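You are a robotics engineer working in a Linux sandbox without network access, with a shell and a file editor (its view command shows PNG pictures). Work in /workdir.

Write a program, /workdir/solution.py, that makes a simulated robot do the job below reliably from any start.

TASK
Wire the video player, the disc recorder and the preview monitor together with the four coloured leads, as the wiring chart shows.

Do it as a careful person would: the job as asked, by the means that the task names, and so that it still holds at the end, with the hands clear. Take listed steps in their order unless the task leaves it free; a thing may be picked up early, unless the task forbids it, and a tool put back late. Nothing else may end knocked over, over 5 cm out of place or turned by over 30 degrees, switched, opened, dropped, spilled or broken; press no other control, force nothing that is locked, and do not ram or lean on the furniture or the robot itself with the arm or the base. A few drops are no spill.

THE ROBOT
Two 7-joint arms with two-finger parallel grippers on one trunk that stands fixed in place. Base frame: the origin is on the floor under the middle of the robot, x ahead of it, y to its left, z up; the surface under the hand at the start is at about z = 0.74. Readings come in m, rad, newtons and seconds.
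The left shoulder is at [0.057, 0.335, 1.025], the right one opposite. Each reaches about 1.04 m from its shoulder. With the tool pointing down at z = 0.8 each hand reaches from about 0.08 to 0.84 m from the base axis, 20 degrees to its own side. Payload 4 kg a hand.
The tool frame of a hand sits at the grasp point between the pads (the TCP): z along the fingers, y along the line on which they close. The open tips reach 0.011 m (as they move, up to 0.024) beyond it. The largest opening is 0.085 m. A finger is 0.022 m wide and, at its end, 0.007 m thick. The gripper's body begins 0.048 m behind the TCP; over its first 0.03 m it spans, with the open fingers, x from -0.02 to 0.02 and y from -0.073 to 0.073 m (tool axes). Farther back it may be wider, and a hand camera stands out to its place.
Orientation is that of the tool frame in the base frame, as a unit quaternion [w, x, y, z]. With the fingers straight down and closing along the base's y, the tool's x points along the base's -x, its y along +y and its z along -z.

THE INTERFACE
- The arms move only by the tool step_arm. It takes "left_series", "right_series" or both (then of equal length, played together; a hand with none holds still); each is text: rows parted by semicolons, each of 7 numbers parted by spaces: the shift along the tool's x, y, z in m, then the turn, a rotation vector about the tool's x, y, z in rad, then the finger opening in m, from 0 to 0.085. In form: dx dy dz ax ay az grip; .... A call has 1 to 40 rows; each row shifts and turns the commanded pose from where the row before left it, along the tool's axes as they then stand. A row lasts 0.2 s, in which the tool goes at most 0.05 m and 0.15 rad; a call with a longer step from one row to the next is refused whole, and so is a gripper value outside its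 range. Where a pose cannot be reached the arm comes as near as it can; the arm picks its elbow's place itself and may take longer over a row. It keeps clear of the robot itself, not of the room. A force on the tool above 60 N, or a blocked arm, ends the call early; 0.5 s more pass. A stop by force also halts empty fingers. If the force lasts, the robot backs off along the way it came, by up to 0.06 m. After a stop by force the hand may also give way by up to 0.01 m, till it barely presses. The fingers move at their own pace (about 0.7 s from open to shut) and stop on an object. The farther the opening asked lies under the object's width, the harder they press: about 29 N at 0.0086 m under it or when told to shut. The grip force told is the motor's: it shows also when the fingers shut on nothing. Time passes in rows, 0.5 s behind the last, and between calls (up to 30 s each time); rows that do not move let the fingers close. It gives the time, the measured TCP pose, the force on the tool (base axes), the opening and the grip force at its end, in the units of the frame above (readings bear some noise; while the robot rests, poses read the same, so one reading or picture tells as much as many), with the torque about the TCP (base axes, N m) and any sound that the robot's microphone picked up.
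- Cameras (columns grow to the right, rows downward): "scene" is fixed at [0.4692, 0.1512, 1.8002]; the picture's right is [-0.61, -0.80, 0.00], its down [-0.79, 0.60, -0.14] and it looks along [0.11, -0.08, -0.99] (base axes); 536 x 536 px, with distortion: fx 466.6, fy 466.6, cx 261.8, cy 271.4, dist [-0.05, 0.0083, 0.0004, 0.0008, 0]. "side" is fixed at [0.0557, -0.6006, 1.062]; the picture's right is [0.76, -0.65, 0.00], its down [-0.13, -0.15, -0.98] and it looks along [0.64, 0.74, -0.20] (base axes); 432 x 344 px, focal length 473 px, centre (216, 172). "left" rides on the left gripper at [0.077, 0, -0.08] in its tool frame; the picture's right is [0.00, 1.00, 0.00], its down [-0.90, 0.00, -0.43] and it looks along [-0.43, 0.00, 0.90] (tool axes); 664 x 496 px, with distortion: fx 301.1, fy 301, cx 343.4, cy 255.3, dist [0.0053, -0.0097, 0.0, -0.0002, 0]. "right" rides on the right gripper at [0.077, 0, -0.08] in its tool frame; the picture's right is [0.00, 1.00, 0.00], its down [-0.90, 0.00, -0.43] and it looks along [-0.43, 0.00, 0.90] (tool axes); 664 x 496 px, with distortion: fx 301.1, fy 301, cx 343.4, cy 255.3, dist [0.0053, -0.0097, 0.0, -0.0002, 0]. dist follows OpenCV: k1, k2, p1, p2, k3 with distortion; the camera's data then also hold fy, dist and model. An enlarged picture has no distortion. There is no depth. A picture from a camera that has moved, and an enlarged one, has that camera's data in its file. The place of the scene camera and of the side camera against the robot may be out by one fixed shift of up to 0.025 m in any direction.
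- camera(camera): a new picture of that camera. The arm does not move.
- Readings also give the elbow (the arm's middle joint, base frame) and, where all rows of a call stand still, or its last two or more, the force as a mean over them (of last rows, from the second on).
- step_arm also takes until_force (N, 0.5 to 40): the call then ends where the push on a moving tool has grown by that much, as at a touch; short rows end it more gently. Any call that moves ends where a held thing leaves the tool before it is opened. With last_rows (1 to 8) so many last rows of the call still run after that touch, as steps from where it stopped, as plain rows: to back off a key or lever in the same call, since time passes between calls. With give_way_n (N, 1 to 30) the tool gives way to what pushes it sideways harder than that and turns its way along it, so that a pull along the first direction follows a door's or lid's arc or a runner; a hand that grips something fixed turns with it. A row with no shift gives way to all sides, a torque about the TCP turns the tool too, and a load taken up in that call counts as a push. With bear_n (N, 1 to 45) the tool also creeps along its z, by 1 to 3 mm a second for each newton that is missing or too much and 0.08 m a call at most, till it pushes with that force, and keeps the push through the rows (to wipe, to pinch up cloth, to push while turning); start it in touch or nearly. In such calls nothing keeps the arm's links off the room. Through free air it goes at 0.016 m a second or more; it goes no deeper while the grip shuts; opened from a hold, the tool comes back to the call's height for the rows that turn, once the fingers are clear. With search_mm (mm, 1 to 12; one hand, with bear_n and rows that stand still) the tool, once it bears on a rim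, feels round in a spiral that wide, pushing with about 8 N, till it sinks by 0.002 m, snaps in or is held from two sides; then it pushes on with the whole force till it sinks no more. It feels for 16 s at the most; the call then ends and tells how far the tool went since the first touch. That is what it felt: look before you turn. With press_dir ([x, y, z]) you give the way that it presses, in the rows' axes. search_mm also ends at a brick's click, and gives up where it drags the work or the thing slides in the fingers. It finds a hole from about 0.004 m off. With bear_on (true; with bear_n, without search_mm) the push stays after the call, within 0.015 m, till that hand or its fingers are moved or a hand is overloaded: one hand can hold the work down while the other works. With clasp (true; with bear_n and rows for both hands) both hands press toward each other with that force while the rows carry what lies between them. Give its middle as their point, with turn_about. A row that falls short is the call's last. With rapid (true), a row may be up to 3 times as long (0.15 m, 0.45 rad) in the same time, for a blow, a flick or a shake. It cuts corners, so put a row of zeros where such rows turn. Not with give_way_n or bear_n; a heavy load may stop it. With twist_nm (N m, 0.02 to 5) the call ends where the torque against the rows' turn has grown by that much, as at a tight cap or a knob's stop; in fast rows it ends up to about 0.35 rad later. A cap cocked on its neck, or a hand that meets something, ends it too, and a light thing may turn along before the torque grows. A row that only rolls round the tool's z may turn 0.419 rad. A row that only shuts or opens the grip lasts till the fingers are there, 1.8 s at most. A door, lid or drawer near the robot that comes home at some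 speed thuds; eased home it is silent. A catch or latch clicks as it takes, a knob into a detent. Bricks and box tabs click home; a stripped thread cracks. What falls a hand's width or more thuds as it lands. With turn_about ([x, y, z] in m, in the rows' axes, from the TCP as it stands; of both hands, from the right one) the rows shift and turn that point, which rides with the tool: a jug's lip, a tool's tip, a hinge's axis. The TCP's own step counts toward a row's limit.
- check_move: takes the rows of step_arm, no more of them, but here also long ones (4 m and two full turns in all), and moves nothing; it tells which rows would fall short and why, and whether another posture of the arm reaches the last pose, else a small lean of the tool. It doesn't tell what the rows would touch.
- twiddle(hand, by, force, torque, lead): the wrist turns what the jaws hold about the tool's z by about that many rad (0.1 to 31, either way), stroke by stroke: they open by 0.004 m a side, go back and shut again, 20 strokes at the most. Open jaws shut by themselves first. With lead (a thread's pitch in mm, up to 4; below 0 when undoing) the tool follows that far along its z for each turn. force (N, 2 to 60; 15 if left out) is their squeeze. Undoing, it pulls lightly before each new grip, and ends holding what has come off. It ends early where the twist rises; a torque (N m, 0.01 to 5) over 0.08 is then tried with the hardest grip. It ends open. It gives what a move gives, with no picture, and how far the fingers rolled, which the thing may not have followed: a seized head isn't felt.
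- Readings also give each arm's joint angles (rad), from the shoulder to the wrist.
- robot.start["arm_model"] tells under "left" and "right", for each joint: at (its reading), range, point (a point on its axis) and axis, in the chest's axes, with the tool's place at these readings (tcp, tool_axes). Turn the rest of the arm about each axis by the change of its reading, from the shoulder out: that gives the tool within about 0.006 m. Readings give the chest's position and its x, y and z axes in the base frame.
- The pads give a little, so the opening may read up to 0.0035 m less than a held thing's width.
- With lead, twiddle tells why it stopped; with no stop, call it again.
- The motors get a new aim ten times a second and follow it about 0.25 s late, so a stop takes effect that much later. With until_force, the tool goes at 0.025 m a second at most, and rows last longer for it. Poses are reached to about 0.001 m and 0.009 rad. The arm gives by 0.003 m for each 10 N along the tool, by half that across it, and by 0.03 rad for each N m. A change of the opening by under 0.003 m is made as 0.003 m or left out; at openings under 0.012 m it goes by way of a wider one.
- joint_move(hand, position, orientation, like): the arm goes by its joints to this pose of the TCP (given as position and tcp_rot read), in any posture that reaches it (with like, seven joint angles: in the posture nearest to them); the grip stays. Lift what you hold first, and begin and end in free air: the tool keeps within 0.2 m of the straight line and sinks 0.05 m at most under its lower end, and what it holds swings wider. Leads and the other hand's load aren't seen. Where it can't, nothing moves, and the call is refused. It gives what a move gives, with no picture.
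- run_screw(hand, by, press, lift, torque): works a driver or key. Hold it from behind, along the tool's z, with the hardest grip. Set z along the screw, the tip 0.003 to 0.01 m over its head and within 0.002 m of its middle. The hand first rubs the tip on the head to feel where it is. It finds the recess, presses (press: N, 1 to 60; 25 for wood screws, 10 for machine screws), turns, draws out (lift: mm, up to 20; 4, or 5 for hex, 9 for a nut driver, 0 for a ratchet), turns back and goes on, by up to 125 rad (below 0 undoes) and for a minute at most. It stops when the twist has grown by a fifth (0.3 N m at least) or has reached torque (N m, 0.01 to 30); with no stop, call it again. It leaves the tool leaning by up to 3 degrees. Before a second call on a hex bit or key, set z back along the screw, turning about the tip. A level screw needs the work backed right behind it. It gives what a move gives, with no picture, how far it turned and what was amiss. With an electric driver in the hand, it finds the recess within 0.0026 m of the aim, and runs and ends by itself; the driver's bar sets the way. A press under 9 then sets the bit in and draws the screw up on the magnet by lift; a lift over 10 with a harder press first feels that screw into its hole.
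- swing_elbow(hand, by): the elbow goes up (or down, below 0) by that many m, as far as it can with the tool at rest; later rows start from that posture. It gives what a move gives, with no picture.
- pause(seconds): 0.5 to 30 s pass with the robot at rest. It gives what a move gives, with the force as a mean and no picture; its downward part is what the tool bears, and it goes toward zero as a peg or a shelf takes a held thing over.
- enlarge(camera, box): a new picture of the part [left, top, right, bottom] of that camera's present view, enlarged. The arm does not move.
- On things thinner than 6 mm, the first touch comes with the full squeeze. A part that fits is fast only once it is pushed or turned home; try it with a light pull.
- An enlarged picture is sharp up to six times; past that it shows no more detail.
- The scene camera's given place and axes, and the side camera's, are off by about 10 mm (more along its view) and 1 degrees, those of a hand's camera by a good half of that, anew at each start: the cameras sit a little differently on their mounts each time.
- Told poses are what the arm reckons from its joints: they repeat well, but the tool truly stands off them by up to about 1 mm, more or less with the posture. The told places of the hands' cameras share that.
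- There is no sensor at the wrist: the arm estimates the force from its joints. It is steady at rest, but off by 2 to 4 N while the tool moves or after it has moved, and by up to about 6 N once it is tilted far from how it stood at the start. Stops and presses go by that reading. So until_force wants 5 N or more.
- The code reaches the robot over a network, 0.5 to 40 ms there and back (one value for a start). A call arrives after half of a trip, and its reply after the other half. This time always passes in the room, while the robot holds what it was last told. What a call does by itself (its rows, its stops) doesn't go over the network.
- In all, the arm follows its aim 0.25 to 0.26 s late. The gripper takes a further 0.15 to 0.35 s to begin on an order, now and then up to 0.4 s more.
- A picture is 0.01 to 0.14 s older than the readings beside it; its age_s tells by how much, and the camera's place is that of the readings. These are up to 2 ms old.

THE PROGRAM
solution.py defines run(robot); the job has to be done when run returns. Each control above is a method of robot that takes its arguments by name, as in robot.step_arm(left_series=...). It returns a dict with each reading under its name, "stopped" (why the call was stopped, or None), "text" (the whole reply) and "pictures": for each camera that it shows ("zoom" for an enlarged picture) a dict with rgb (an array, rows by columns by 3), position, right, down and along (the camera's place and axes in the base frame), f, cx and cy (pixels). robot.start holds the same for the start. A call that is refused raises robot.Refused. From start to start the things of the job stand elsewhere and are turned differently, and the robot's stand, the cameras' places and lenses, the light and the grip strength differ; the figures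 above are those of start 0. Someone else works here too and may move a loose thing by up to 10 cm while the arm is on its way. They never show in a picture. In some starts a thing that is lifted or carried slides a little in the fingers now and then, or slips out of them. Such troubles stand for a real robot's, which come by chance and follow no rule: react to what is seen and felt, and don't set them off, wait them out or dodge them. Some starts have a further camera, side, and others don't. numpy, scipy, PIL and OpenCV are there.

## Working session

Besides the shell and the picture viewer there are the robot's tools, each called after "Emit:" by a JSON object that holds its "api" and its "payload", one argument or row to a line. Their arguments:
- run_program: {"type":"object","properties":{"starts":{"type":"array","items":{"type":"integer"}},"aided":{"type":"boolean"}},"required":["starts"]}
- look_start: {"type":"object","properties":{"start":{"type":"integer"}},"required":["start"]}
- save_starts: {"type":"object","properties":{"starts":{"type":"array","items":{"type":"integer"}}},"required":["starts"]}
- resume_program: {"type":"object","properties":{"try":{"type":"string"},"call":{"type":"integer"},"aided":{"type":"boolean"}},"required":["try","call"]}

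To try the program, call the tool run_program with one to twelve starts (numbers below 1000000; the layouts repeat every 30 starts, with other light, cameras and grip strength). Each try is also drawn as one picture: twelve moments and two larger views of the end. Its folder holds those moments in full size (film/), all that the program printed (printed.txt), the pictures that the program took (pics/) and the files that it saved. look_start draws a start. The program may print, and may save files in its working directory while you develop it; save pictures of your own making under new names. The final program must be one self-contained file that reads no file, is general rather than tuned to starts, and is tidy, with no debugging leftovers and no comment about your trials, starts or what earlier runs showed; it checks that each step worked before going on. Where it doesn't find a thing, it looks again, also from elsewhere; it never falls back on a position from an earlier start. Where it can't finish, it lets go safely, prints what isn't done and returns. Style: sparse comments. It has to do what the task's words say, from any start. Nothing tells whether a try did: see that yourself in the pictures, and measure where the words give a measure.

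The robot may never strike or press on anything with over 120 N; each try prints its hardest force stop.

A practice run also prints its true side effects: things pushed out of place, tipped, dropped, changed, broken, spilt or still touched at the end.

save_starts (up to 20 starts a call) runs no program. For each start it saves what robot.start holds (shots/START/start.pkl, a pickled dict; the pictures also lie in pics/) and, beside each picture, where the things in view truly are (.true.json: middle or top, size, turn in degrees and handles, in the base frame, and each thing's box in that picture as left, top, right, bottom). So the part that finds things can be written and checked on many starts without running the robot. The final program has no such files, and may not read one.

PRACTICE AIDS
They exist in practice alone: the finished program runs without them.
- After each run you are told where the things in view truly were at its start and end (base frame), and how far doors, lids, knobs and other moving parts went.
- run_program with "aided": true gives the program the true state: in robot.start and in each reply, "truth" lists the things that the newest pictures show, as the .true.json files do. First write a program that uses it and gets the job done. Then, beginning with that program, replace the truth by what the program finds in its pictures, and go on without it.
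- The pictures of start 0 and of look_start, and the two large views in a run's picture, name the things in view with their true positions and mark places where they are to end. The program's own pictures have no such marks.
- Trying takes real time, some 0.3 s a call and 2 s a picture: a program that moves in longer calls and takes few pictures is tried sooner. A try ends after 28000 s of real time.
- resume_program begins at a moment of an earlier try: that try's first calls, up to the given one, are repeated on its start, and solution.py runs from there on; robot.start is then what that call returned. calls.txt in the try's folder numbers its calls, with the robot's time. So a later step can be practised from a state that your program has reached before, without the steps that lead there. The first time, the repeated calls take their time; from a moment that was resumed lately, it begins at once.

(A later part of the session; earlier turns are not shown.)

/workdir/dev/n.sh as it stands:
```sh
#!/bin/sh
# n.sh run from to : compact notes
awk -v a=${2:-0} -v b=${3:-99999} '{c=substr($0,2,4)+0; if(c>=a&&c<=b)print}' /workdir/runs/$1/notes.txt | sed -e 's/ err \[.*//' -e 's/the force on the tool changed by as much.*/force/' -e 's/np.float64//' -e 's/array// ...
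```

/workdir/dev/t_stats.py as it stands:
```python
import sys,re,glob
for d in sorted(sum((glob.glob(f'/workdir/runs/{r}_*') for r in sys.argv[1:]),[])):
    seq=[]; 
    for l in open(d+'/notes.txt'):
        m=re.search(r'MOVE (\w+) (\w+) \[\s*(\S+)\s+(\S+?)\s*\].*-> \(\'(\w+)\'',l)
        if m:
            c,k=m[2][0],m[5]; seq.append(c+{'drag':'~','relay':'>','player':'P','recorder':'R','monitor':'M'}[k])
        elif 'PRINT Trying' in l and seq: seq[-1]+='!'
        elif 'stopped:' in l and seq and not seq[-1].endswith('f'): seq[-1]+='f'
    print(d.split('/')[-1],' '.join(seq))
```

```bash
cd /workdir && python dev/t_stats.py 033; for d in runs/033_*; do dev/n.sh $(basename $d) 0 9999 150 | grep -E "MISAIM|enter|push|PRINT|stopped" | sed -e 's/^\[ *\([0-9]*\)[^]]*\]/\1/' -e 's/enter \[[^]]*\]/enter/' | awk '/MISAIM/{printf "\n"} {printf "%s ",$0}' | sed -e 's/ [0-9]* enter/ enter/; s/ [0-9]* push/ push/' | cut -c1-210; done; grep -h felt runs/033_*/notes.txt | head -3
```

```text
033_start73 wPf yP yR wRf rP! bR rP rR bM
033_start77 yP yR bM rRf bR rPf wRf wRf w~! w~! w~! w~! w~! w~ wP
033_start84 yP yR rPf rR bR bM wR wPf

80 MISAIM [ 1.8 -0.3] 87 step_arm stopped: stopped in row 3 (right hand): it sank and bears again, or is held from two sides; the com [] enter [ 0.8 -0.1 -2.2] [ 8. -1.1 -2.1] F [-1.2 -0.9 1.4] push 6.0 0.1/6 0
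118 MISAIM [1.3 2. ] enter [ 5.2 -0.7 -0.9] F [-5.6 -2.2 2. ] push 8.8 3.0/3 3.7/6 4.6/8 8.2/7r* 9.6/7* SNAP 
152 MISAIM [-2.7 -1.1] enter [7.2 2.6 0.3] F [-4.9 1.2 2.1] push 6.8 0.5/9 1.4/10r 1.7/10r 2.4/11r 4.9/9r 6.6/10r* 6.5/10* SNAP 
184 MISAIM [ 0.8 -1. ] 191 step_arm stopped: stopped in row 3 (right hand): it sank and bears again, or is held from two sides; the com [] enter [-0.1 0.8 -2.6] [ 8.3 -0.5 2.7] F [-1.3 1.2 -3.6] push 5.7 0.1/7 
219 MISAIM [-2.8 -0.5] 227 PRINT Trying again: the red plug does not find its socket 
271 MISAIM [-0.8 1.4] enter [ 5.1 0.5 -1.1] F [-4.9 -0.9 -0.8] push 8.9 2.9/5 3.6/8 5.2/8r 5.7/7r 5.9/10 10.2/7r* 10.4/13* SNAP 
303 MISAIM [ 1.5 -0. ] enter [ 7.5 -1.1 -0.6] F [-5.5 -1.2 3.2] push 6.5 1.0/9 1.6/6r 1.7/11 2.5/7r 5.1/8r 6.5/6r* 6.6/12* SNAP 
335 MISAIM [ 1.6 -0.2] enter [ 5.8 -1. 0. ] F [-4.9 -1. 0.8] push 8.2 2.9/4 3.7/8 4.8/8r 5.4/7r 5.8/9r 9.4/6r* 10.1/12* SNAP 
367 MISAIM [ 1.1 -1.1] enter [ 3.9 -0.9 0.5] F [-4.1 -1.1 1.9] push 10.1 3.2/2 3.9/5 4.7/9 5.9/9r 7.6/7r 9.9/6r* 10.0/12* SNAP 419 PRINT All four leads are plugged in. 

77 MISAIM [-1.5 1.3] enter [ 7.5 1.6 -0.5] F [-5.2 1.2 0.3] push 6.5 1.0/9 2.2/7r 2.6/12 6.6/7r* 7.1/10* SNAP 
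110 MISAIM [1.5 1. ] enter [ 7.4 -0.7 -0.9] F [-4.4 0.2 1.4] push 6.6 0.6/6 1.4/10 2.8/10r 6.1/8r* 7.1/11* SNAP 
143 MISAIM [1.3 0.4] enter [ 7.5 -0.8 -1.1] F [-3.2 -1.1 0.4] push 6.5 0.9/7 1.7/10 2.8/9r 3.7/10r 6.5/9r* 7.8/8* SNAP 
178 MISAIM [-0.2 -2.6] 185 step_arm stopped: stopped in row 3 (right hand): it sank and bears again, or is held from two sides; the com [] enter [ 1.1 0.7 -1.7] [10.2 1.1 2.5] F [-1. 0.1 -1.9] push 3.8 -0.1/6 0
212 MISAIM [-0.3 1.4] enter [ 7.2 0.6 -1.1] F [-3.6 -1.7 0. ] push 6.8 0.9/7 2.2/6r 2.3/11 5.5/7r 7.0/7r* 7.1/12* SNAP 
244 MISAIM [-0.2 -2.3] 251 step_arm stopped: stopped in row 3 (left hand): it sank and bears again, or is held from two sides; the comm [] enter [ 0.9 -0.2 -3.1] [9.6 0.6 1.5] F [ 2. -1.2 0.3] push 4.4 0.1/4 0.
278 MISAIM [ 3. -0.8] 285 step_arm stopped: stopped in row 3 (right hand): it sank and bears again, or is held from two sides; the com [] enter [ 0.8 1.1 -2.5] [ 5.5 -3.2 -2.2] F [-1.8 0.2 -1.1] push 8.5 0.1/7 
359 MISAIM [2.9 0.6] 366 step_arm stopped: stopped in row 3 (left hand): it sank and bears again, or is held from two sides; the comm [] enter [ 1.6 -0. -0.5] [ 9.7 -2.6 -1. ] F [-1.6 -0.9 -1.5] push 4.3 0.1/8 
493 MISAIM [ 1.2 -1.8] enter [ 5.2 -0.7 -1.7] F [-11.7 -0.2 2.5] push 8.8 0.9/12r 3.4/8r 4.6/11r 6.1/10r 6.8/12r 8.1/11r 11.7/8r* 12.4/10* SNAP 544 PRINT All four leads are plugged in. 

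76 MISAIM [ 0.6 -2.5] enter [ 5.1 -0. 0.2] F [-5. -0. 3.3] push 8.9 2.9/6 3.0/10 4.9/7r 5.2/11 9.9/5r* 10.2/12* SNAP 
111 MISAIM [-0. 2.8] enter [ 7.2 -0.2 -2.5] F [-4.1 -2.4 -0.8] push 6.8 0.9/7 1.4/9 2.5/9r 5.0/7r 6.8/7* 6.9/11* SNAP 
146 MISAIM [-1.9 -2.2] 153 step_arm stopped: stopped in row 3 (left hand): it sank and bears again, or is held from two sides; the comm [] enter [ 0.8 0.6 -4.2] [9.7 2.5 1.4] F [-0.7 1.6 -0.3] push 4.3 0.1/4 0.
188 MISAIM [ 0.4 -2.1] enter [ 7.5 0.5 -0.6] F [-7.3 0.5 0.4] push 6.5 0.3/7r 1.3/8r 1.9/11r 2.8/11r 3.7/12r 4.8/13r 8.4/10r* 8.5/12* SNAP 
230 MISAIM [2.7 0.1] enter [ 4.3 -1.3 -1.6] F [-6.3 -3.2 -0.9] push 9.7 2.0/6 2.1/9 4.1/10r 5.0/12r 6.2/12r 7.1/14r 11.3/8r* 11.4/12* SNAP 
271 MISAIM [ 2.7 -0. ] enter [ 6.9 -1.8 -0.3] F [-2.7 -1.2 1. ] push 7.1 0.6/7 1.5/10 2.7/10r 5.5/5r* 6.9/10* SNAP 
308 MISAIM [0.1 1.7] enter [ 7.5 0.1 -1. ] F [-4.5 -0.1 0.3] push 6.5 0.7/7 2.2/7r 2.3/10 3.3/9r 6.6/7r* 7.6/10* SNAP 
339 MISAIM [ 2.1 -2.3] 346 step_arm stopped: stopped in row 3 (left hand): it sank and bears again, or is held from two sides; the comm [] enter [ 0.3 -1. -3.5] [ 9.1 -1.4 1.5] F [ 0.6 -1.4 1.7] push 4.9 0.0/4 
[ 87   102s]   felt ['the right tool went since the first touch: [0.0054, 0.0006, 0.0016]']
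[191   241s]   felt ['the right tool went since the first touch: [0.0092, -0.0012, 0.0049]']
[226   310s]   felt ['the left tool went since the first touch: [0.0018, 0.0059, 0.0007]']
```

```bash
cd /workdir; ls; ls dev; wc -l src/*.py; cat dev/build.sh
```

```text
__pycache__
dev
pics
runs
shots
solution.py
src
src_027
src_030
src_old
start0
ba.pkl
ba.py
base.py
build.sh
collect.py
ed.py
inject.py
inject2.py
load.py
m.py
mkresume.py
mont.py
n.sh
res.py
s.sh
scene_0.png
scene_1.png
scene_2.png
scene_3.png
scene_4.png
shape.py
shim.py
show.py
t_aim.py
t_cal.py
t_clear.py
t_col.py
t_cross.py
t_diff.py
t_enter.py
t_find.py
t_fit.py
t_free.py
t_held.py
t_lay.py
t_loop.py
t_mask.py
t_one.py
t_plan.py
t_prof.py
t_slide.py
t_stats.py
t_trace.py
t_units.py
v.png
v1.png
w.png
x_push.py
  278 src/a_base.py
  161 src/b_units.py
  258 src/c_plugs.py
  328 src/d_plan.py
  456 src/e_job.py
 1481 total
#!/bin/sh
cd /workdir
if [ "$1" = final ]; then cat src/[a-e]_*.py > solution.py; else cat src/[a-e]_*.py dev/shim.py $1 > solution.py; fi
python -m py_compile solution.py && wc -l solution.py
```

```bash
cd /workdir; cat src/a_base.py src/b_units.py
```

```text
"""Wire the video player, the disc recorder and the preview monitor with four phono leads."""
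from collections import Counter
from dataclasses import dataclass, replace
from functools import cache, cached_property, partial
from itertools import islice, product

import cv2
import numpy as np
from scipy.ndimage import gaussian_filter, map_coordinates
from scipy.optimize import least_squares
from scipy.spatial.transform import Rotation

# The wiring chart: lead -> its two sockets as (unit, group, ring colour).
WIRING = {
    "yellow": (("player", "out", "yellow"), ("recorder", "in", "yellow")),
    "white": (("player", "out", "white"), ("recorder", "in", "white")),
    "red": (("player", "out", "red"), ("recorder", "in", "red")),
    "blue": (("recorder", "out", "yellow"), ("monitor", "in", "yellow")),
}

# Width, depth, height of each unit, and its sockets' places to the left of its middle.
SIZES = {"player": (0.36, 0.23, 0.092), "recorder": (0.31, 0.22, 0.078), "monitor": (0.19, 0.24, 0.18)}
SOCKETS = {
    "player": {("in", "yellow"): 0.100, ("in", "white"): 0.064, ("in", "red"): 0.028,
               ("out", "yellow"): -0.040, ("out", "white"): -0.076, ("out", "red"): -0.112},
    "recorder": {("in", "yellow"): 0.125, ("in", "white"): 0.089, ("in", "red"): 0.053,
                 ("out", "yellow"): -0.019, ("out", "white"): -0.055, ("out", "red"): -0.091},
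    "monitor": {("in", "yellow"): 0.050, ("out", "yellow"): -0.030},
}
TABLE_Z = 0.74
SOCKET_Z = TABLE_Z + 0.040
RING_RADIUS = 0.00868
# The openings that the fingers show on a plug and on a cord.
PLUG_GRIP = (0.0085, 0.0135)
CORD_GRIP = (0.0012, 0.005)

UP = np.array([0.0, 0.0, 1.0])
POSTURE = [-0.5, 0.7, -1.0, 1.6, 0.6, 1.3, 2.4]


class Setback(Exception):
    """A step did not work out."""


def turn(vector):
    return Rotation.from_rotvec(vector).as_matrix()


def heading(yaw):
    return np.array([np.cos(yaw), np.sin(yaw), 0.0])


def leftward(yaw):
    return heading(yaw + np.pi / 2)


def wrap(angle):
    return (angle + np.pi) % (2 * np.pi) - np.pi


def unit_vector(v):
    return v / np.linalg.norm(v, axis=-1, keepdims=True)


def tool_axes(yaw, tilt):
    """Fingers down and tipped forward by tilt, the camera trailing behind them."""
    ahead = heading(yaw)
    return np.column_stack([-np.cos(tilt) * ahead - np.sin(tilt) * UP, leftward(yaw),
                            np.sin(tilt) * ahead - np.cos(tilt) * UP])


def told_camera(picture):
    axes = np.column_stack([picture["right"], picture["down"], picture["along"]])
    return np.asarray(picture["position"], float), Rotation.from_matrix(axes).as_matrix()


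@dataclass
class Pose:
    """A pose of the tool; roll leans it to the right about its heading."""
    position: np.ndarray
    yaw: float
    tilt: float
    roll: float = 0.0

    @cached_property
    def axes(self):
        axes = tool_axes(self.yaw, self.tilt)
        return turn(self.roll * heading(self.yaw)) @ axes if self.roll else axes

    def shifted(self, by):
        return replace(self, position=self.position + by)

    def withdrawn(self, back, up):
        """Back along the heading, and up the way that the hand leans."""
        return self.shifted(up * turn(self.roll * heading(self.yaw)) @ UP - back * heading(self.yaw))

    @staticmethod
    def placing(tool_point, target, *angles):
        pose = Pose(target, *angles)
        return pose.shifted(-pose.axes @ tool_point)


class View:
    """An undistorted picture of a hand camera, with the camera's mounting error taken out."""

    def __init__(self, picture, arm):
        self.rgb = picture["rgb"]
        self.f, self.centre = picture["f"], np.array([picture["cx"], picture["cy"]])
        self.told = told_camera(picture)
        self.tool_axes = self.told[1] @ arm.camera_axes.T
        self.tool_position = self.told[0] - self.tool_axes @ arm.camera_position
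        self.remount(arm.mount_error)

    def remount(self, error):
        self.origin = self.told[0] + self.told[1] @ error[3:]
        self.axes = self.told[1] @ turn(error[:3])

    def project(self, points):
        q = (points - self.origin) @ self.axes
        return self.centre + self.f * q[..., :2] / np.maximum(q[..., 2:], 1e-3)

    def on_plane(self, pixels, point, normal):
        xy = (pixels - self.centre) / self.f
        rays = np.concatenate([xy, np.ones_like(xy[..., :1])], -1) @ self.axes.T
        return self.origin + rays * ((point - self.origin) @ normal / (rays @ normal))[..., None]

    def pixel_size(self, point):
        return (point - self.origin) @ self.axes[:, 2] / self.f


class Arm:
    def __init__(self, robot, side):
        self.robot, self.side = robot, side
        self.sign = 1 if side == "left" else -1
        self.state = dict(robot.start)
        self.grip = 0.085
        self.aim = self.measured()
        picture = robot.start["pictures"][side]
        position, axes = told_camera(picture)
        self.camera_position = self.aim[1].T @ (position - self.aim[0])
        self.camera_axes = self.aim[1].T @ axes
        self.f, self.centre = picture["f"], np.array([picture["cx"], picture["cy"]])
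        self.size = np.array(picture["rgb"].shape[1::-1])
        self.mount_error = np.zeros(6)
        self.parked = False
        self.heard = ""
        self.shoulder = robot.start["chest position"] + np.array(robot.start["arm_model"][side]["point"][1])

    def reading(self, name):
        return np.array(self.state[f"{self.side}_{name}"], float)

    def measured(self):
        w, x, y, z = self.reading("tcp_rot")
        return self.reading("position"), Rotation.from_quat([x, y, z, w]).as_matrix()

    @property
    def pose(self):
        position, axes = self.aim
        yaw = self.unwound(np.arctan2(-axes[0, 1], axes[1, 1]))
        return Pose(position.copy(), yaw, np.arcsin(axes[:, 2] @ heading(yaw)), np.arcsin(axes[2, 1]))

    @property
    def twisted(self):
        """Whether the shoulder or the wrist has flipped over, which shortens the arm's range."""
        return self.reading("joint angles")[[1, 5]].min() < 0.05

    def unwound(self, yaw):
        """The same heading, within the turn that this wrist can make."""
        return self.sign * (wrap(self.sign * yaw - np.pi / 2) + np.pi / 2)

    def strain(self, pose):
        """Zero for a comfortable pose, and above one where it is hardly in reach."""
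        reach = pose.position - 0.31 * pose.axes[:, 2] - self.shoulder
        stretch = np.linalg.norm(reach)
        twist = self.sign * (self.unwound(pose.yaw) - np.arctan2(reach[1], reach[0]))
        return max(0, (stretch - 0.63) / 0.09, (0.38 - stretch) / 0.06, (-0.4 - twist) / 0.7, (twist - 2.2) / 0.8) ** 2

    def path(self, poses, stride, swing=0.12, start=None):
        last = start or self.pose
        for pose in poses:
            shift, angles = pose.position - last.position, np.array([self.unwound(last.yaw), last.tilt, last.roll])
            change = [self.unwound(pose.yaw), pose.tilt, pose.roll] - angles
            count = max(1, int(np.ceil(max(np.linalg.norm(shift) / stride, np.linalg.norm(change) / swing) - 1e-6)))
            for part in np.arange(1, count + 1) / count:
                yield Pose(last.position + part * shift, *angles + part * change)
            last = pose

    def series(self, poses, stride, swing=0.12):
        (position, axes), rows = self.aim, []
        for pose in self.path(poses, stride, swing):
            shift, turned = axes.T @ (pose.position - position), Rotation.from_matrix(axes.T @ pose.axes).as_rotvec()
            position, axes = pose.position, pose.axes
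            rows.append((" ".join(f"{v:.6f}" for v in (*shift, *turned, self.grip)), position, axes))
        return rows

    def reaches(self, poses):
        rows = self.series(poses, stride=0.5, swing=0.8)
        try:
            reply = self.robot.check_move(**{f"{self.side}_series": "; ".join(row[0] for row in rows)})
        except self.robot.Refused:
            return False
        return "fall short" not in reply["text"]

    def step(self, series, **options):
        reply = self.robot.step_arm(**{f"{self.side}_series": series}, **options)
        self.state.update(reply)
        self.heard += "".join(line for line in reply["text"].splitlines() if line.startswith("heard"))
        return reply

    def move(self, *poses, stride=0.04, slack=0.008, **options):
        """Goes through the poses; gives the reason if the move was stopped or ended more than slack short."""
        rows = self.series(poses, stride)
        self.parked = False
        for first in range(0, len(rows), 40):
            part = rows[first:first + 40]
            reply = self.step("; ".join(row[0] for row in part), **options)
            position, axes = self.measured()
            self.aim = part[-1][1:]
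            miss = np.linalg.norm(position - self.aim[0]) + 0.1 * Rotation.from_matrix(axes.T @ self.aim[1]).magnitude()
            if reply["stopped"] or "out of reach" in reply["text"] or miss > slack:
                self.aim = position, axes
                return reply["stopped"] or "fell short"
        return None

    def go(self, *poses, **options):
        stopped = self.move(*poses, **options)
        if stopped:
            raise Setback(f"the {self.side} hand was stopped: {stopped}")

    def feel(self, direction):
        """Presses that way and feels round for a hole."""
        still = "; ".join([f"0 0 0 0 0 0 {self.grip}"] * 3)
        self.step(still, bear_n=9, search_mm=5, press_dir=(self.aim[1].T @ direction).tolist())
        self.aim = self.measured()

    def set_grip(self, width):
        self.grip = width
        self.step(f"0 0 0 0 0 0 {width:.4f}")
        return float(self.reading("grip_width"))

    def check_grip(self):
        if self.reading("grip_width") < PLUG_GRIP[0]:
            raise Setback("the plug has slipped out of the fingers")

    def take_posture(self, pose):
        """Goes to the pose by the joints, with the elbow up and out."""
        x, y, z, w = Rotation.from_matrix(pose.axes).as_quat()
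        try:
            self.state.update(self.robot.joint_move(hand=self.side, position=pose.position.tolist(),
                                                    orientation=[w, x, y, z], like=POSTURE))
        except self.robot.Refused:
            return False
        arrived = np.linalg.norm(self.measured()[0] - pose.position) < 0.004
        self.aim = (pose.position.copy(), pose.axes) if arrived else self.measured()
        return arrived

    def facing(self, target, yaw, tilt, distance, rise=0.0):
        """The pose from which the camera sees the target, rise rad off its axis away from the fingers."""
        sight = self.camera_axes @ [0, -np.sin(rise), np.cos(rise)]
        return Pose.placing(self.camera_position + distance * sight, target, yaw, tilt)

    def picture(self, box):
        reply = self.robot.enlarge(camera=self.side, box=[int(v) for v in box])
        return View(reply["pictures"]["zoom"], self)

    def look_at(self, points, margin):
        """An enlarged picture that holds the points, with so many metres round them."""
        position, axes = self.measured()
        told = axes @ self.camera_axes
        origin = position + axes @ self.camera_position + told @ self.mount_error[3:]
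        q = (np.atleast_2d(points) - origin) @ told @ turn(self.mount_error[:3])
        depth = np.maximum(q[:, 2:], 0.02)
        low = (self.centre + self.f * (q[:, :2] - margin) / depth).min(0)
        high = (self.centre + self.f * (q[:, :2] + margin) / depth).max(0)
        low, high = np.clip(low, 0, self.size), np.clip(high, 0, self.size)
        half = self.size / 2 * max(((high - low) / self.size).max(), 1 / 6)
        middle = np.clip((low + high) / 2, half, self.size - half)
        return self.picture(np.round([*middle - half, *middle + half]))


@dataclass
class Ring:
    kind: tuple
    pixel: np.ndarray
    edge: np.ndarray
    view: View


@dataclass
class Unit:
    """A unit, by the middle of its socket panel at socket height and the way the plugs go in."""
    name: str
    origin: np.ndarray
    yaw: float

    def socket(self, kind):
        return self.origin + SOCKETS[self.name][kind] * leftward(self.yaw)

    def sockets(self):
        return np.array([self.socket(kind) for kind in SOCKETS[self.name]])

    def corners(self, margin=0.0):
        width, depth, height = SIZES[self.name]
        return np.array([self.origin + a * heading(self.yaw) + b * leftward(self.yaw) + (c + TABLE_Z - SOCKET_Z) * UP
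                         for a in (-margin, depth + margin) for b in (-width / 2 - margin, width / 2 + margin)
                         for c in (0, height + margin)])

    def distance(self, points):
        width, depth, height = SIZES[self.name]
        local = (points - self.origin) @ turn(UP * self.yaw) - [depth / 2, 0, height / 2 + TABLE_Z - SOCKET_Z]
        return np.linalg.norm(np.maximum(np.abs(local) - np.array([depth, width, height]) / 2, 0), axis=-1)


def sample(image, pixels):
    return map_coordinates(image, [pixels[..., 1], pixels[..., 0]], order=1, mode="nearest")


def find_rings(view):
    """The sockets' coloured rings: bright ellipses with a dark hole, outlined in black."""
    rgb = cv2.GaussianBlur(view.rgb.astype(np.float32), (0, 0), 0.6)
    value = rgb.max(2)
    layers = [value > level for level in (70, 90, 110, 130, 150, 170, 190)]
    layers += [rgb[..., 0] - rgb[..., 2] > level for level in (50, 80)]
    rings = []
    for layer in layers:
        contours, tree = cv2.findContours(layer.astype(np.uint8), cv2.RETR_CCOMP, cv2.CHAIN_APPROX_NONE)
        for index, contour in enumerate(contours):
            if len(contour) < 36 or tree[0][index][3] >= 0:
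                continue
            pixel, spans, angle = cv2.fitEllipse(contour)
            pixel, spans = np.array(pixel), np.array(spans) + 1
            if not 0.3 * spans[1] < spans[0] or spans[1] > 200:
                continue
            if any(np.linalg.norm(pixel - ring.pixel) < spans[0] / 2 for ring in rings):
                continue
            frame = turn(UP * np.radians(angle))[:2, :2] * spans / 2
            radii = np.linalg.norm((contour[:, 0] - pixel) @ np.linalg.inv(frame).T, axis=1)
            if radii.std() > 0.015 + 0.7 / spans[0]:
                continue
            around = np.linspace(0, 2 * np.pi, 40, endpoint=False)
            spokes = np.column_stack([np.cos(around), np.sin(around)]) @ frame.T
            r, g, b = (np.median(sample(rgb[..., c], pixel + 0.62 * spokes)) for c in range(3))
            inner = np.sort(sample(value, pixel + 0.5 * spokes))[4]
            if sample(value, pixel + 0.06 * spokes).mean() > 0.6 * r or inner < 0.75 * max(r, g) or r < 0.85 * g:
                continue
            colour = "white" if b > 0.72 * r else "yellow" if g > 0.55 * r else "red"
            ground = np.median(sample(value, pixel + 1.3 * spokes))
            steps = np.linspace(0.75, 1.15, 81)
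            slope = np.gradient(sample(value, pixel + spokes[:, None] * steps[:, None]), axis=1)
            slope = cv2.GaussianBlur(slope, (0, 1), 250 / spans[1])
            edge = pixel + spokes * steps[slope.argmin(1), None]
            rings.append(Ring(("out" if ground > 0.65 * r else "in", colour), pixel, edge, view))
    return rings


def ring_place(ring):
    """Where a ring is, if at a socket's height it has a socket's size."""
    place = ring.view.on_plane(ring.pixel, UP * SOCKET_Z, UP)
    span = np.linalg.norm(ring.edge[:20] - ring.edge[20:], axis=1).max()
    radius = span / 2 * ring.view.pixel_size(place)
    return place if 0.8 < radius / RING_RADIUS < 1.35 else None


def arrange_units(sightings):
    """Matches sighted sockets, each (kind, place, viewpoint), with the units' patterns."""
    matches = []
    for name, pattern in SOCKETS.items():
        for kind_a, a, viewpoint in sightings:
            for kind_b, b, _ in sightings:
                span = pattern.get(kind_a, -1) - pattern.get(kind_b, 1)
                if span < 0.07 or abs(np.linalg.norm(a - b) / span - 1) > 0.08:
                    continue
                yaw = np.arctan2(b[0] - a[0], a[1] - b[1])
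                unit = Unit(name, (a + b - (pattern[kind_a] + pattern[kind_b]) * leftward(yaw)) / 2, yaw)
                found = {kind for kind, place, _ in sightings
                         if kind in pattern and np.linalg.norm(place - unit.socket(kind)) < 0.012}
                if len(found) >= min(4, len(pattern)) and (a - viewpoint) @ heading(yaw) > 0:
                    matches.append((len(found) + span, unit))
    panels = []
    for _, unit in sorted(matches, key=lambda match: -match[0]):
        if all(np.linalg.norm(unit.origin - other.origin) > 0.18 for other in panels):
            panels.append(unit)
    monitors = [unit for unit in panels if unit.name == "monitor"]
    decks = [unit for unit in panels if unit.name != "monitor"]
    if len(monitors) != 1 or len(decks) != 2:
        return None
    # The two decks have much the same panel; the recorder is the one next to the monitor.
    decks.sort(key=lambda unit: np.linalg.norm(unit.origin - monitors[0].origin))
    units = {"monitor": monitors[0]}
    for name, deck in zip(("recorder", "player"), decks):
        shift = np.mean(list(SOCKETS[deck.name].values())) - np.mean(list(SOCKETS[name].values()))
        units[name] = Unit(name, deck.origin + shift * leftward(deck.yaw), deck.yaw)
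    return units


def rings_of(unit, view, tolerance=0.03):
    """The rings in the view that lie where the unit's sockets are expected."""
    rings = []
    for ring in find_rings(view):
        place = ring_place(ring)
        if place is not None and ring.kind in SOCKETS[unit.name]:
            if np.linalg.norm(place - unit.socket(ring.kind)) < tolerance:
                rings.append(ring)
    return rings


def aligned(unit, rings):
    """The unit set roughly on its rings, if it stands far off them."""
    places = np.array([ring_place(ring) for ring in rings])
    offsets = np.array([SOCKETS[unit.name][ring.kind] for ring in rings])
    if np.linalg.norm(places - [unit.socket(ring.kind) for ring in rings], axis=1).max() < 0.008:
        return unit
    left = np.polyfit(offsets, places, 1)[0] if np.ptp(offsets) > 0.03 else leftward(unit.yaw)
    yaw = np.arctan2(-left[0], left[1])
    return Unit(unit.name, places.mean(0) - offsets.mean() * leftward(yaw), yaw)


def fit_unit(unit, rings, mount_error=None):
    """Fits the unit's pose to the rings' edges; given a camera's mount, that too, with a little play in each view."""
    views = [] if mount_error is None else list(dict.fromkeys(ring.view for ring in rings))

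    def unpack(x):
        return Unit(unit.name, np.array([*unit.origin[:2] + x[:2], SOCKET_Z + x[2]]), unit.yaw + x[3])

    def misses(x):
        trial = unpack(x)
        for view, play in zip(views, x[11:].reshape(-1, 6)):
            view.remount(x[5:11] + play)
        normal = heading(trial.yaw)
        edges = [ring.view.on_plane(ring.edge, trial.origin, normal) - trial.socket(ring.kind) for ring in rings]
        return np.linalg.norm(np.concatenate(edges), axis=1) - RING_RADIUS - x[4]

    spread, start = np.array([0.05, 0.05, 0.0007, 0.008, 0.00001]), np.zeros(5)
    if views:
        mount, play = np.repeat([0.008, 0.005], 3), np.repeat([0.002, 0.0005], 3)
        spread = np.r_[0.05, 0.05, 0.0001, 0.1, 0.00003, mount, np.tile(play, len(views))]
        start = np.r_[start, mount_error, np.zeros(6 * len(views))]
    fit = least_squares(lambda x: np.r_[np.arcsinh(misses(x) / 0.0005), x / spread], start, x_scale=spread, max_nfev=60)
    return unpack(fit.x), fit.x[5:11], np.median(np.abs(misses(fit.x)))
```

```bash
cd /workdir; cat src/c_plugs.py
```

```text
# A plug's convex parts, each as circles (place along the axis, radius).
BOOT = ((-0.027, 0.00292), (-0.0147, 0.0044))
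BODY = ((-0.0147, 0.00584), (-0.014, 0.00618), (0.011, 0.00618), (0.013, 0.00516))
PIN = ((0.013, 0.0016), (0.027, 0.0016))
CORD = ((-0.040, 0.0022), (-0.027, 0.0022))
PLUG_RADIUS = 0.0061
TIP = 0.027
SEAT = 0.013
LEVEL = (TABLE_Z + PLUG_RADIUS) * UP


@dataclass
class Plug:
    """A plug by its middle and its axes, of which the first runs towards the pin."""
    colour: str
    centre: np.ndarray
    axes: np.ndarray

    @property
    def yaw(self):
        return np.arctan2(self.axes[1, 0], self.axes[0, 0])

    def point(self, along):
        return self.centre + along * self.axes[:, 0]

    def moved(self, x):
        return Plug(self.colour, self.centre + self.axes @ x[:3], self.axes @ turn([0, x[3], x[4]]))

    def carried(self, position, axes):
        return Plug(self.colour, position + axes @ self.centre, axes @ self.axes)

    def relative_to(self, position, axes):
        return Plug(self.colour, axes.T @ (self.centre - position), axes.T @ self.axes)


def tint(rgb, colour):
    """A grey picture in which things of that colour are bright."""
    r, g, b = np.moveaxis(rgb.astype(np.float32), 2, 0)
    return {"yellow": np.minimum(r, g) - b, "red": r - g, "blue": b - r, "white": np.minimum(r, b)}[colour]


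def outline(view, plug):
    """Points on the plug's outline in the view, in the plug's axes, and the outward normals in the picture."""
    around = np.linspace(0, 2 * np.pi, 48, endpoint=False)
    parts = []
    for part in (BOOT, BODY, PIN, CORD):
        local = np.concatenate([np.column_stack([0 * around + s, r * np.cos(around), r * np.sin(around)])
                                for s, r in part])
        pixels = view.project(plug.centre + local @ plug.axes.T).astype(np.float32)
        hull = cv2.convexHull(pixels, returnPoints=False)[:, 0]
        parts.append((local[hull], pixels[hull]))
    spacing = 0.0005 / view.pixel_size(plug.centre)
    points, normals = [], []
    for local, pixels in parts[:2]:
        edges = np.roll(pixels, -1, 0) - pixels
        run = np.r_[0, np.cumsum(np.linalg.norm(edges, axis=1))]
        for place in np.arange(0, run[-1], spacing):
            i = np.searchsorted(run, place, side="right") - 1
            part = (place - run[i]) / (run[i + 1] - run[i])
            pixel = tuple(map(float, pixels[i] + part * edges[i]))
            if all(other is pixels or cv2.pointPolygonTest(other, pixel, True) < -spacing for _, other in parts):
                points.append(local[i] + part * (local[(i + 1) % len(local)] - local[i]))
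                normals.append([edges[i, 1], -edges[i, 0]])
    return np.array(points), unit_vector(np.array(normals))


def plug_edges(view, plug, window, skip):
    """For points of the outline: their places on the plug, normals, the strongest edge near each, and its strength."""
    size = view.pixel_size(plug.centre)
    local, normals = outline(view, plug)
    keep = (local[:, 0] < skip[0]) | (local[:, 0] > skip[1])
    local, normals = local[keep], normals[keep]
    steps = np.arange(-window, window, 0.00004) / size
    lines = view.project(plug.centre + local @ plug.axes.T)[:, None] + normals[:, None] * steps[:, None]
    rgb = np.dstack([sample(view.rgb[..., c].astype(np.float32), lines) for c in range(3)])
    rgb = gaussian_filter(rgb, (0.5, max(4, 0.8 * size / 0.00004), 0), order=(0, 1, 0), mode="nearest") * -10
    fall = np.maximum(tint(rgb, plug.colour), 0) + 0.4 * np.linalg.norm(rgb, axis=2)
    best = (fall * (1 - 0.4 * (steps * size / window) ** 2)).argmax(1)
    rows = np.arange(len(lines))
    return local, normals, lines[rows, best], np.clip(fall[rows, best] / max(8, 0.4 * np.median(fall.max(1))), 0, 1)


def fit_plug(view, plug, spread, skip=(1, 1), start=(0, 0, 0, 0, 0)):
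    """Fits the outline, but for the stretch to skip, to the picture's edges.

    The spread tells how far shift (3), pitch and yaw may be off. Gives the plug and the share of its outline
    that was found, at the sides or at the ends if that is less.
    """
    size = view.pixel_size(plug.centre)
    spread = np.r_[spread, 0.00015]
    x = np.r_[start, 0.0]
    for window in (0.003, 0.0015, 0.0008, 0.0008):
        trial = plug.moved(x)
        local, normals, edges, strength = plug_edges(view, trial, window, skip)
        ends = np.abs(normals @ unit_vector(view.project(trial.point(0.01)) - view.project(trial.centre))) > 0.5

        def misses(x):
            trial = plug.moved(x)
            return ((view.project(trial.centre + local @ trial.axes.T) - edges) * normals).sum(1) * size + x[5]

        slopes = np.column_stack([misses(x + step) - misses(x) for step in np.diag(spread) / 100]) * 100
        for _ in range(5):
            miss = misses(x)
            weights = strength * np.where(ends, 1, 0.3) / (1 + (4 * miss / window) ** 2) / 0.0004 ** 2
            weighted = slopes.T * weights
            x -= spread * np.linalg.solve(weighted @ slopes + np.eye(6), weighted @ miss + x / spread)
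    found = (np.abs(misses(x)) < 0.00035) & (strength > 0.6)
    return plug.moved(x), min(found[side].sum() / max(side.sum(), 1) for side in (ends, ~ends))


def seat_gap(view, plug):
    """How far a plug stands out of its socket, by where along its axis the socket's ring is seen."""
    value = cv2.GaussianBlur(view.rgb.max(2).astype(np.float32), (0, 0), 0.8)
    around = np.radians(np.arange(-15, 196, 5))
    spokes = np.column_stack([np.cos(around), np.sin(around)]) @ plug.axes[:, 1:].T
    gaps = np.arange(-0.003, 0.014, 0.0001)
    centres = plug.point(SEAT + gaps[:, None, None])
    inner, outer = (sample(value, view.project(centres + (RING_RADIUS + r) * spokes)) for r in (-0.0004, 0.0004))
    return gaps[((inner - outer) / (inner + outer + 20)).mean(1).argmax()]


def lead_masks(rgb):
    """Where each lead shows, in a picture that is scaled so that the table is at 1."""
    r, g, b = np.moveaxis(rgb, 2, 0)
    value, grey = rgb.max(2), rgb.min(2)
    vivid, yellow = grey < 0.75 * value, (tint(rgb, "yellow") > 0.16) & (g - b > 0.45 * (r - b))
    ground = cv2.dilate(cv2.medianBlur(np.clip(grey * 120, 0, 255).astype(np.uint8), 61), np.ones((31, 31))) / 120
    kinds = {"blue": vivid & (b == value), "red": vivid & ~yellow & (r == value) & (g < 0.7 * r),
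             "yellow": yellow, "white": ~vivid & ~yellow & (grey > 1.08 * ground)}
    masks = {}
    for colour, kind in kinds.items():
        strength = (tint(rgb, colour) - (0.9 * ground if colour == "white" else 0)).astype(np.float32)
        strong = (kind & (strength > 0.5 * cv2.dilate(strength, np.ones((7, 7))))).astype(np.uint8)
        mask = cv2.morphologyEx(strong, cv2.MORPH_CLOSE, np.ones((5, 5))) & kind & (value > 0.6)
        if colour == "yellow":
            sheen = (strength > 0.08) & (value > 1.15) & (g - b > 0.45 * (r - b))
            mask |= cv2.dilate(mask, np.ones((9, 9))) & sheen
        _, labels, stats, _ = cv2.connectedComponentsWithStats(mask)
        masks[colour] = (mask & (stats[labels, cv2.CC_STAT_AREA] > 50)).astype(np.float32)
    return masks


class Plan:
    """A view redrawn from above at a millimetre a pixel, with the leads told apart by colour."""

    def __init__(self, view, hidden):
        self.view = view
        height, width = view.rgb.shape[:2]
        frame = view.on_plane(np.array([[0, 0], [width, 0], [0, height], [width, height]]), LEVEL, UP)
        self.corner = np.maximum(frame.min(0), view.origin - 0.5)
        columns, rows = (1000 * (np.minimum(frame.max(0), view.origin + 0.5) - self.corner))[:2].astype(int)
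        pixels = view.project(self.place(np.dstack(np.meshgrid(range(columns), range(rows))))).astype(np.float32)
        zones = np.full((height, width), 2, np.uint8)
        for solid in hidden:
            cv2.fillConvexPoly(zones, cv2.convexHull(view.project(solid).clip(-9999, 9999).astype(np.int32)), 1)
        zones = cv2.remap(zones, pixels, None, cv2.INTER_NEAREST)
        blur = max(0.5, 0.0004 / view.pixel_size(frame.mean(0)))
        rgb = cv2.remap(cv2.GaussianBlur(view.rgb, (0, 0), blur), pixels, None, cv2.INTER_LINEAR).astype(np.float32)
        rgb /= np.maximum(np.median(rgb[zones == 2], axis=0), 1) if (zones == 2).any() else 255
        rgb[zones < 2] = 1
        # Wide tawny patches are the floor beyond the table's edge.
        tawny = tint(rgb, "yellow") > 0.08
        wide = cv2.morphologyEx((tawny | (zones == 0)).astype(np.uint8), cv2.MORPH_OPEN, np.ones((31, 31)))
        zones[cv2.dilate(cv2.erode(wide & tawny, np.ones((5, 5))), np.ones((25, 25))) > 0] = 0
        self.framed, self.seen = zones > 0, zones == 2
        rgb[~self.seen] = 1
        self.masks = lead_masks(rgb)
        self.points = {colour: self.place(np.argwhere(mask)[::4, ::-1]) for colour, mask in self.masks.items()}

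    @cached_property
    def plugs(self):
        return {colour: self.find_plugs(colour) for colour in self.masks}

    def place(self, pixels):
        return self.corner + 0.001 * pixels @ np.eye(2, 3)

    def slant(self, plug):
        """How far to the side of the camera the plug lies."""
        return np.linalg.norm((plug.centre - self.view.origin)[:2])

    def covers(self, colour, points):
        return sample(self.masks[colour], 1000 * (points - self.corner))

    def cord(self, plug, count, beneath=0.0):
        """Places along the plug's cord, a centimetre apart, each as a plug that points the same way round.

        Where other cords lie, it is taken to run beneath them with that likelihood.
        """
        place, yaw, places = plug.point(BOOT[0][0]), plug.yaw, []
        bends = np.radians(sorted(range(-36, 37, 4), key=abs))
        for _ in range(count):
            ways = np.array([heading(yaw + bend) for bend in bends])
            ahead = place - np.arange(0.004, 0.025, 0.002)[:, None, None] * ways
            layers = [self.covers(colour, ahead) * (1 if colour == plug.colour else beneath) for colour in WIRING]
            cover = np.max(layers, 0).mean(0) * (1 - beneath * bends ** 2)
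            if cover.max() < 0.3:
                break
            yaw += np.average(bends, weights=cover > 0.9 * cover.max())
            place = place - 0.01 * heading(yaw)
            places.append(Plug(plug.colour, place, turn(UP * yaw)))
        return places

    def cord_ends(self, colour):
        """Where long stretches of that cord end within the picture, as (length, a plug that would lie there)."""
        ends, yaws = [], np.radians(np.arange(0, 180, 6))
        ways = np.array([heading(yaw) for yaw in yaws])
        for seed in self.points[colour][::max(40, len(self.points[colour]) // 12)]:
            cover = self.covers(colour, seed + np.arange(-0.014, 0.015, 0.002)[:, None, None] * ways).mean(0)
            for yaw in yaws[cover.argmax()] + np.array([0, np.pi]):
                places = self.cord(Plug(colour, seed + TIP * heading(yaw), turn(UP * yaw)), 45)
                if 8 < len(places) < 45:
                    end = places[-1].moved(np.array([0, 0, 0, 0, np.pi]))
                    beyond = 1000 * (end.point(np.array([[0.015], [0.03]])) - self.corner)
                    if sample(np.pad(self.framed, 1), beyond + 1).all():
                        ends.append((0.01 * len(places), end))
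        return distinct(ends)

    def pinning(self, plug, colour):
        """From 0 to 1, how close behind the plug a cord of that colour lies over its own."""
        boot = [plug.moved(np.array([along, 0, 0, 0, 0])) for along in (-0.017, -0.027)]
        for index, place in enumerate(boot + self.cord(plug, 9)):
            line = place.point(np.arange(0, 0.01, 0.001)[:, None])
            own = self.covers(plug.colour, line + np.array([-0.0015, 0, 0.0015])[:, None, None] * place.axes[:, 1])
            if ((own.max(0) < 0.5) & (self.covers(colour, line) > 0.5)).sum() > 1:
                return np.interp(index, (5, 11), (1, 0))
        return 0.0

    def find_plugs(self, colour):
        """The plugs of that colour, as (match, plug), the best first."""
        along, across = (v.ravel() for v in np.mgrid[-33:24:2, -10:11:2])
        body = (np.abs(along + 1) < 13) & (np.abs(across) < 5)
        tail = (along < -15) & (across == 0)
        ahead = (along > 16) & (np.abs(across) > 1) & (np.abs(across) < 7)
        beside = (along < 12) & (np.abs(across) > np.where(along < -19, 5, 9))
        regions = np.array([region / region.sum() for region in (body, tail, ahead, beside)]).T
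        yaws = np.radians(np.arange(0, 360, 5))
        pattern = np.array([np.column_stack([along, across]) @ turn(UP * yaw)[:2, :2].T for yaw in yaws])
        mask = self.masks[colour]
        unknown = np.maximum.reduce([~self.seen, *self.masks.values()])
        field = np.where(mask, 1, 0.4 * unknown).astype(np.float32)
        depth = cv2.distanceTransform(mask.astype(np.uint8), cv2.DIST_L2, 5)
        spots = np.argwhere((depth > 3.9) & (depth < 11) & (depth > cv2.dilate(depth, np.ones((5, 5))) - 0.7))[:, ::-1]
        spots = spots[::1 + len(spots) // 1000]
        filled = np.array([sample(field, spot + pattern) @ regions for spot in spots]).reshape(-1, len(yaws), 4)
        matches = filled[..., 0] * np.sqrt(filled[..., 1]) * (1 - filled[..., 2]) * (1 - filled[..., 3])
        return distinct([(row.max(), Plug(colour, self.place(spot), turn(UP * yaws[row.argmax()])))
                         for spot, row in zip(spots, matches) if row.max() > 0.64])


def distinct(entries):
    """Of entries that begin with a match and a plug, the best for each place."""
    found = []
    for entry in sorted(entries, key=lambda entry: -entry[0]):
        if all(np.linalg.norm(entry[1].centre - other[1].centre) > 0.022 for other in found):
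            found.append(entry)
    return found
```

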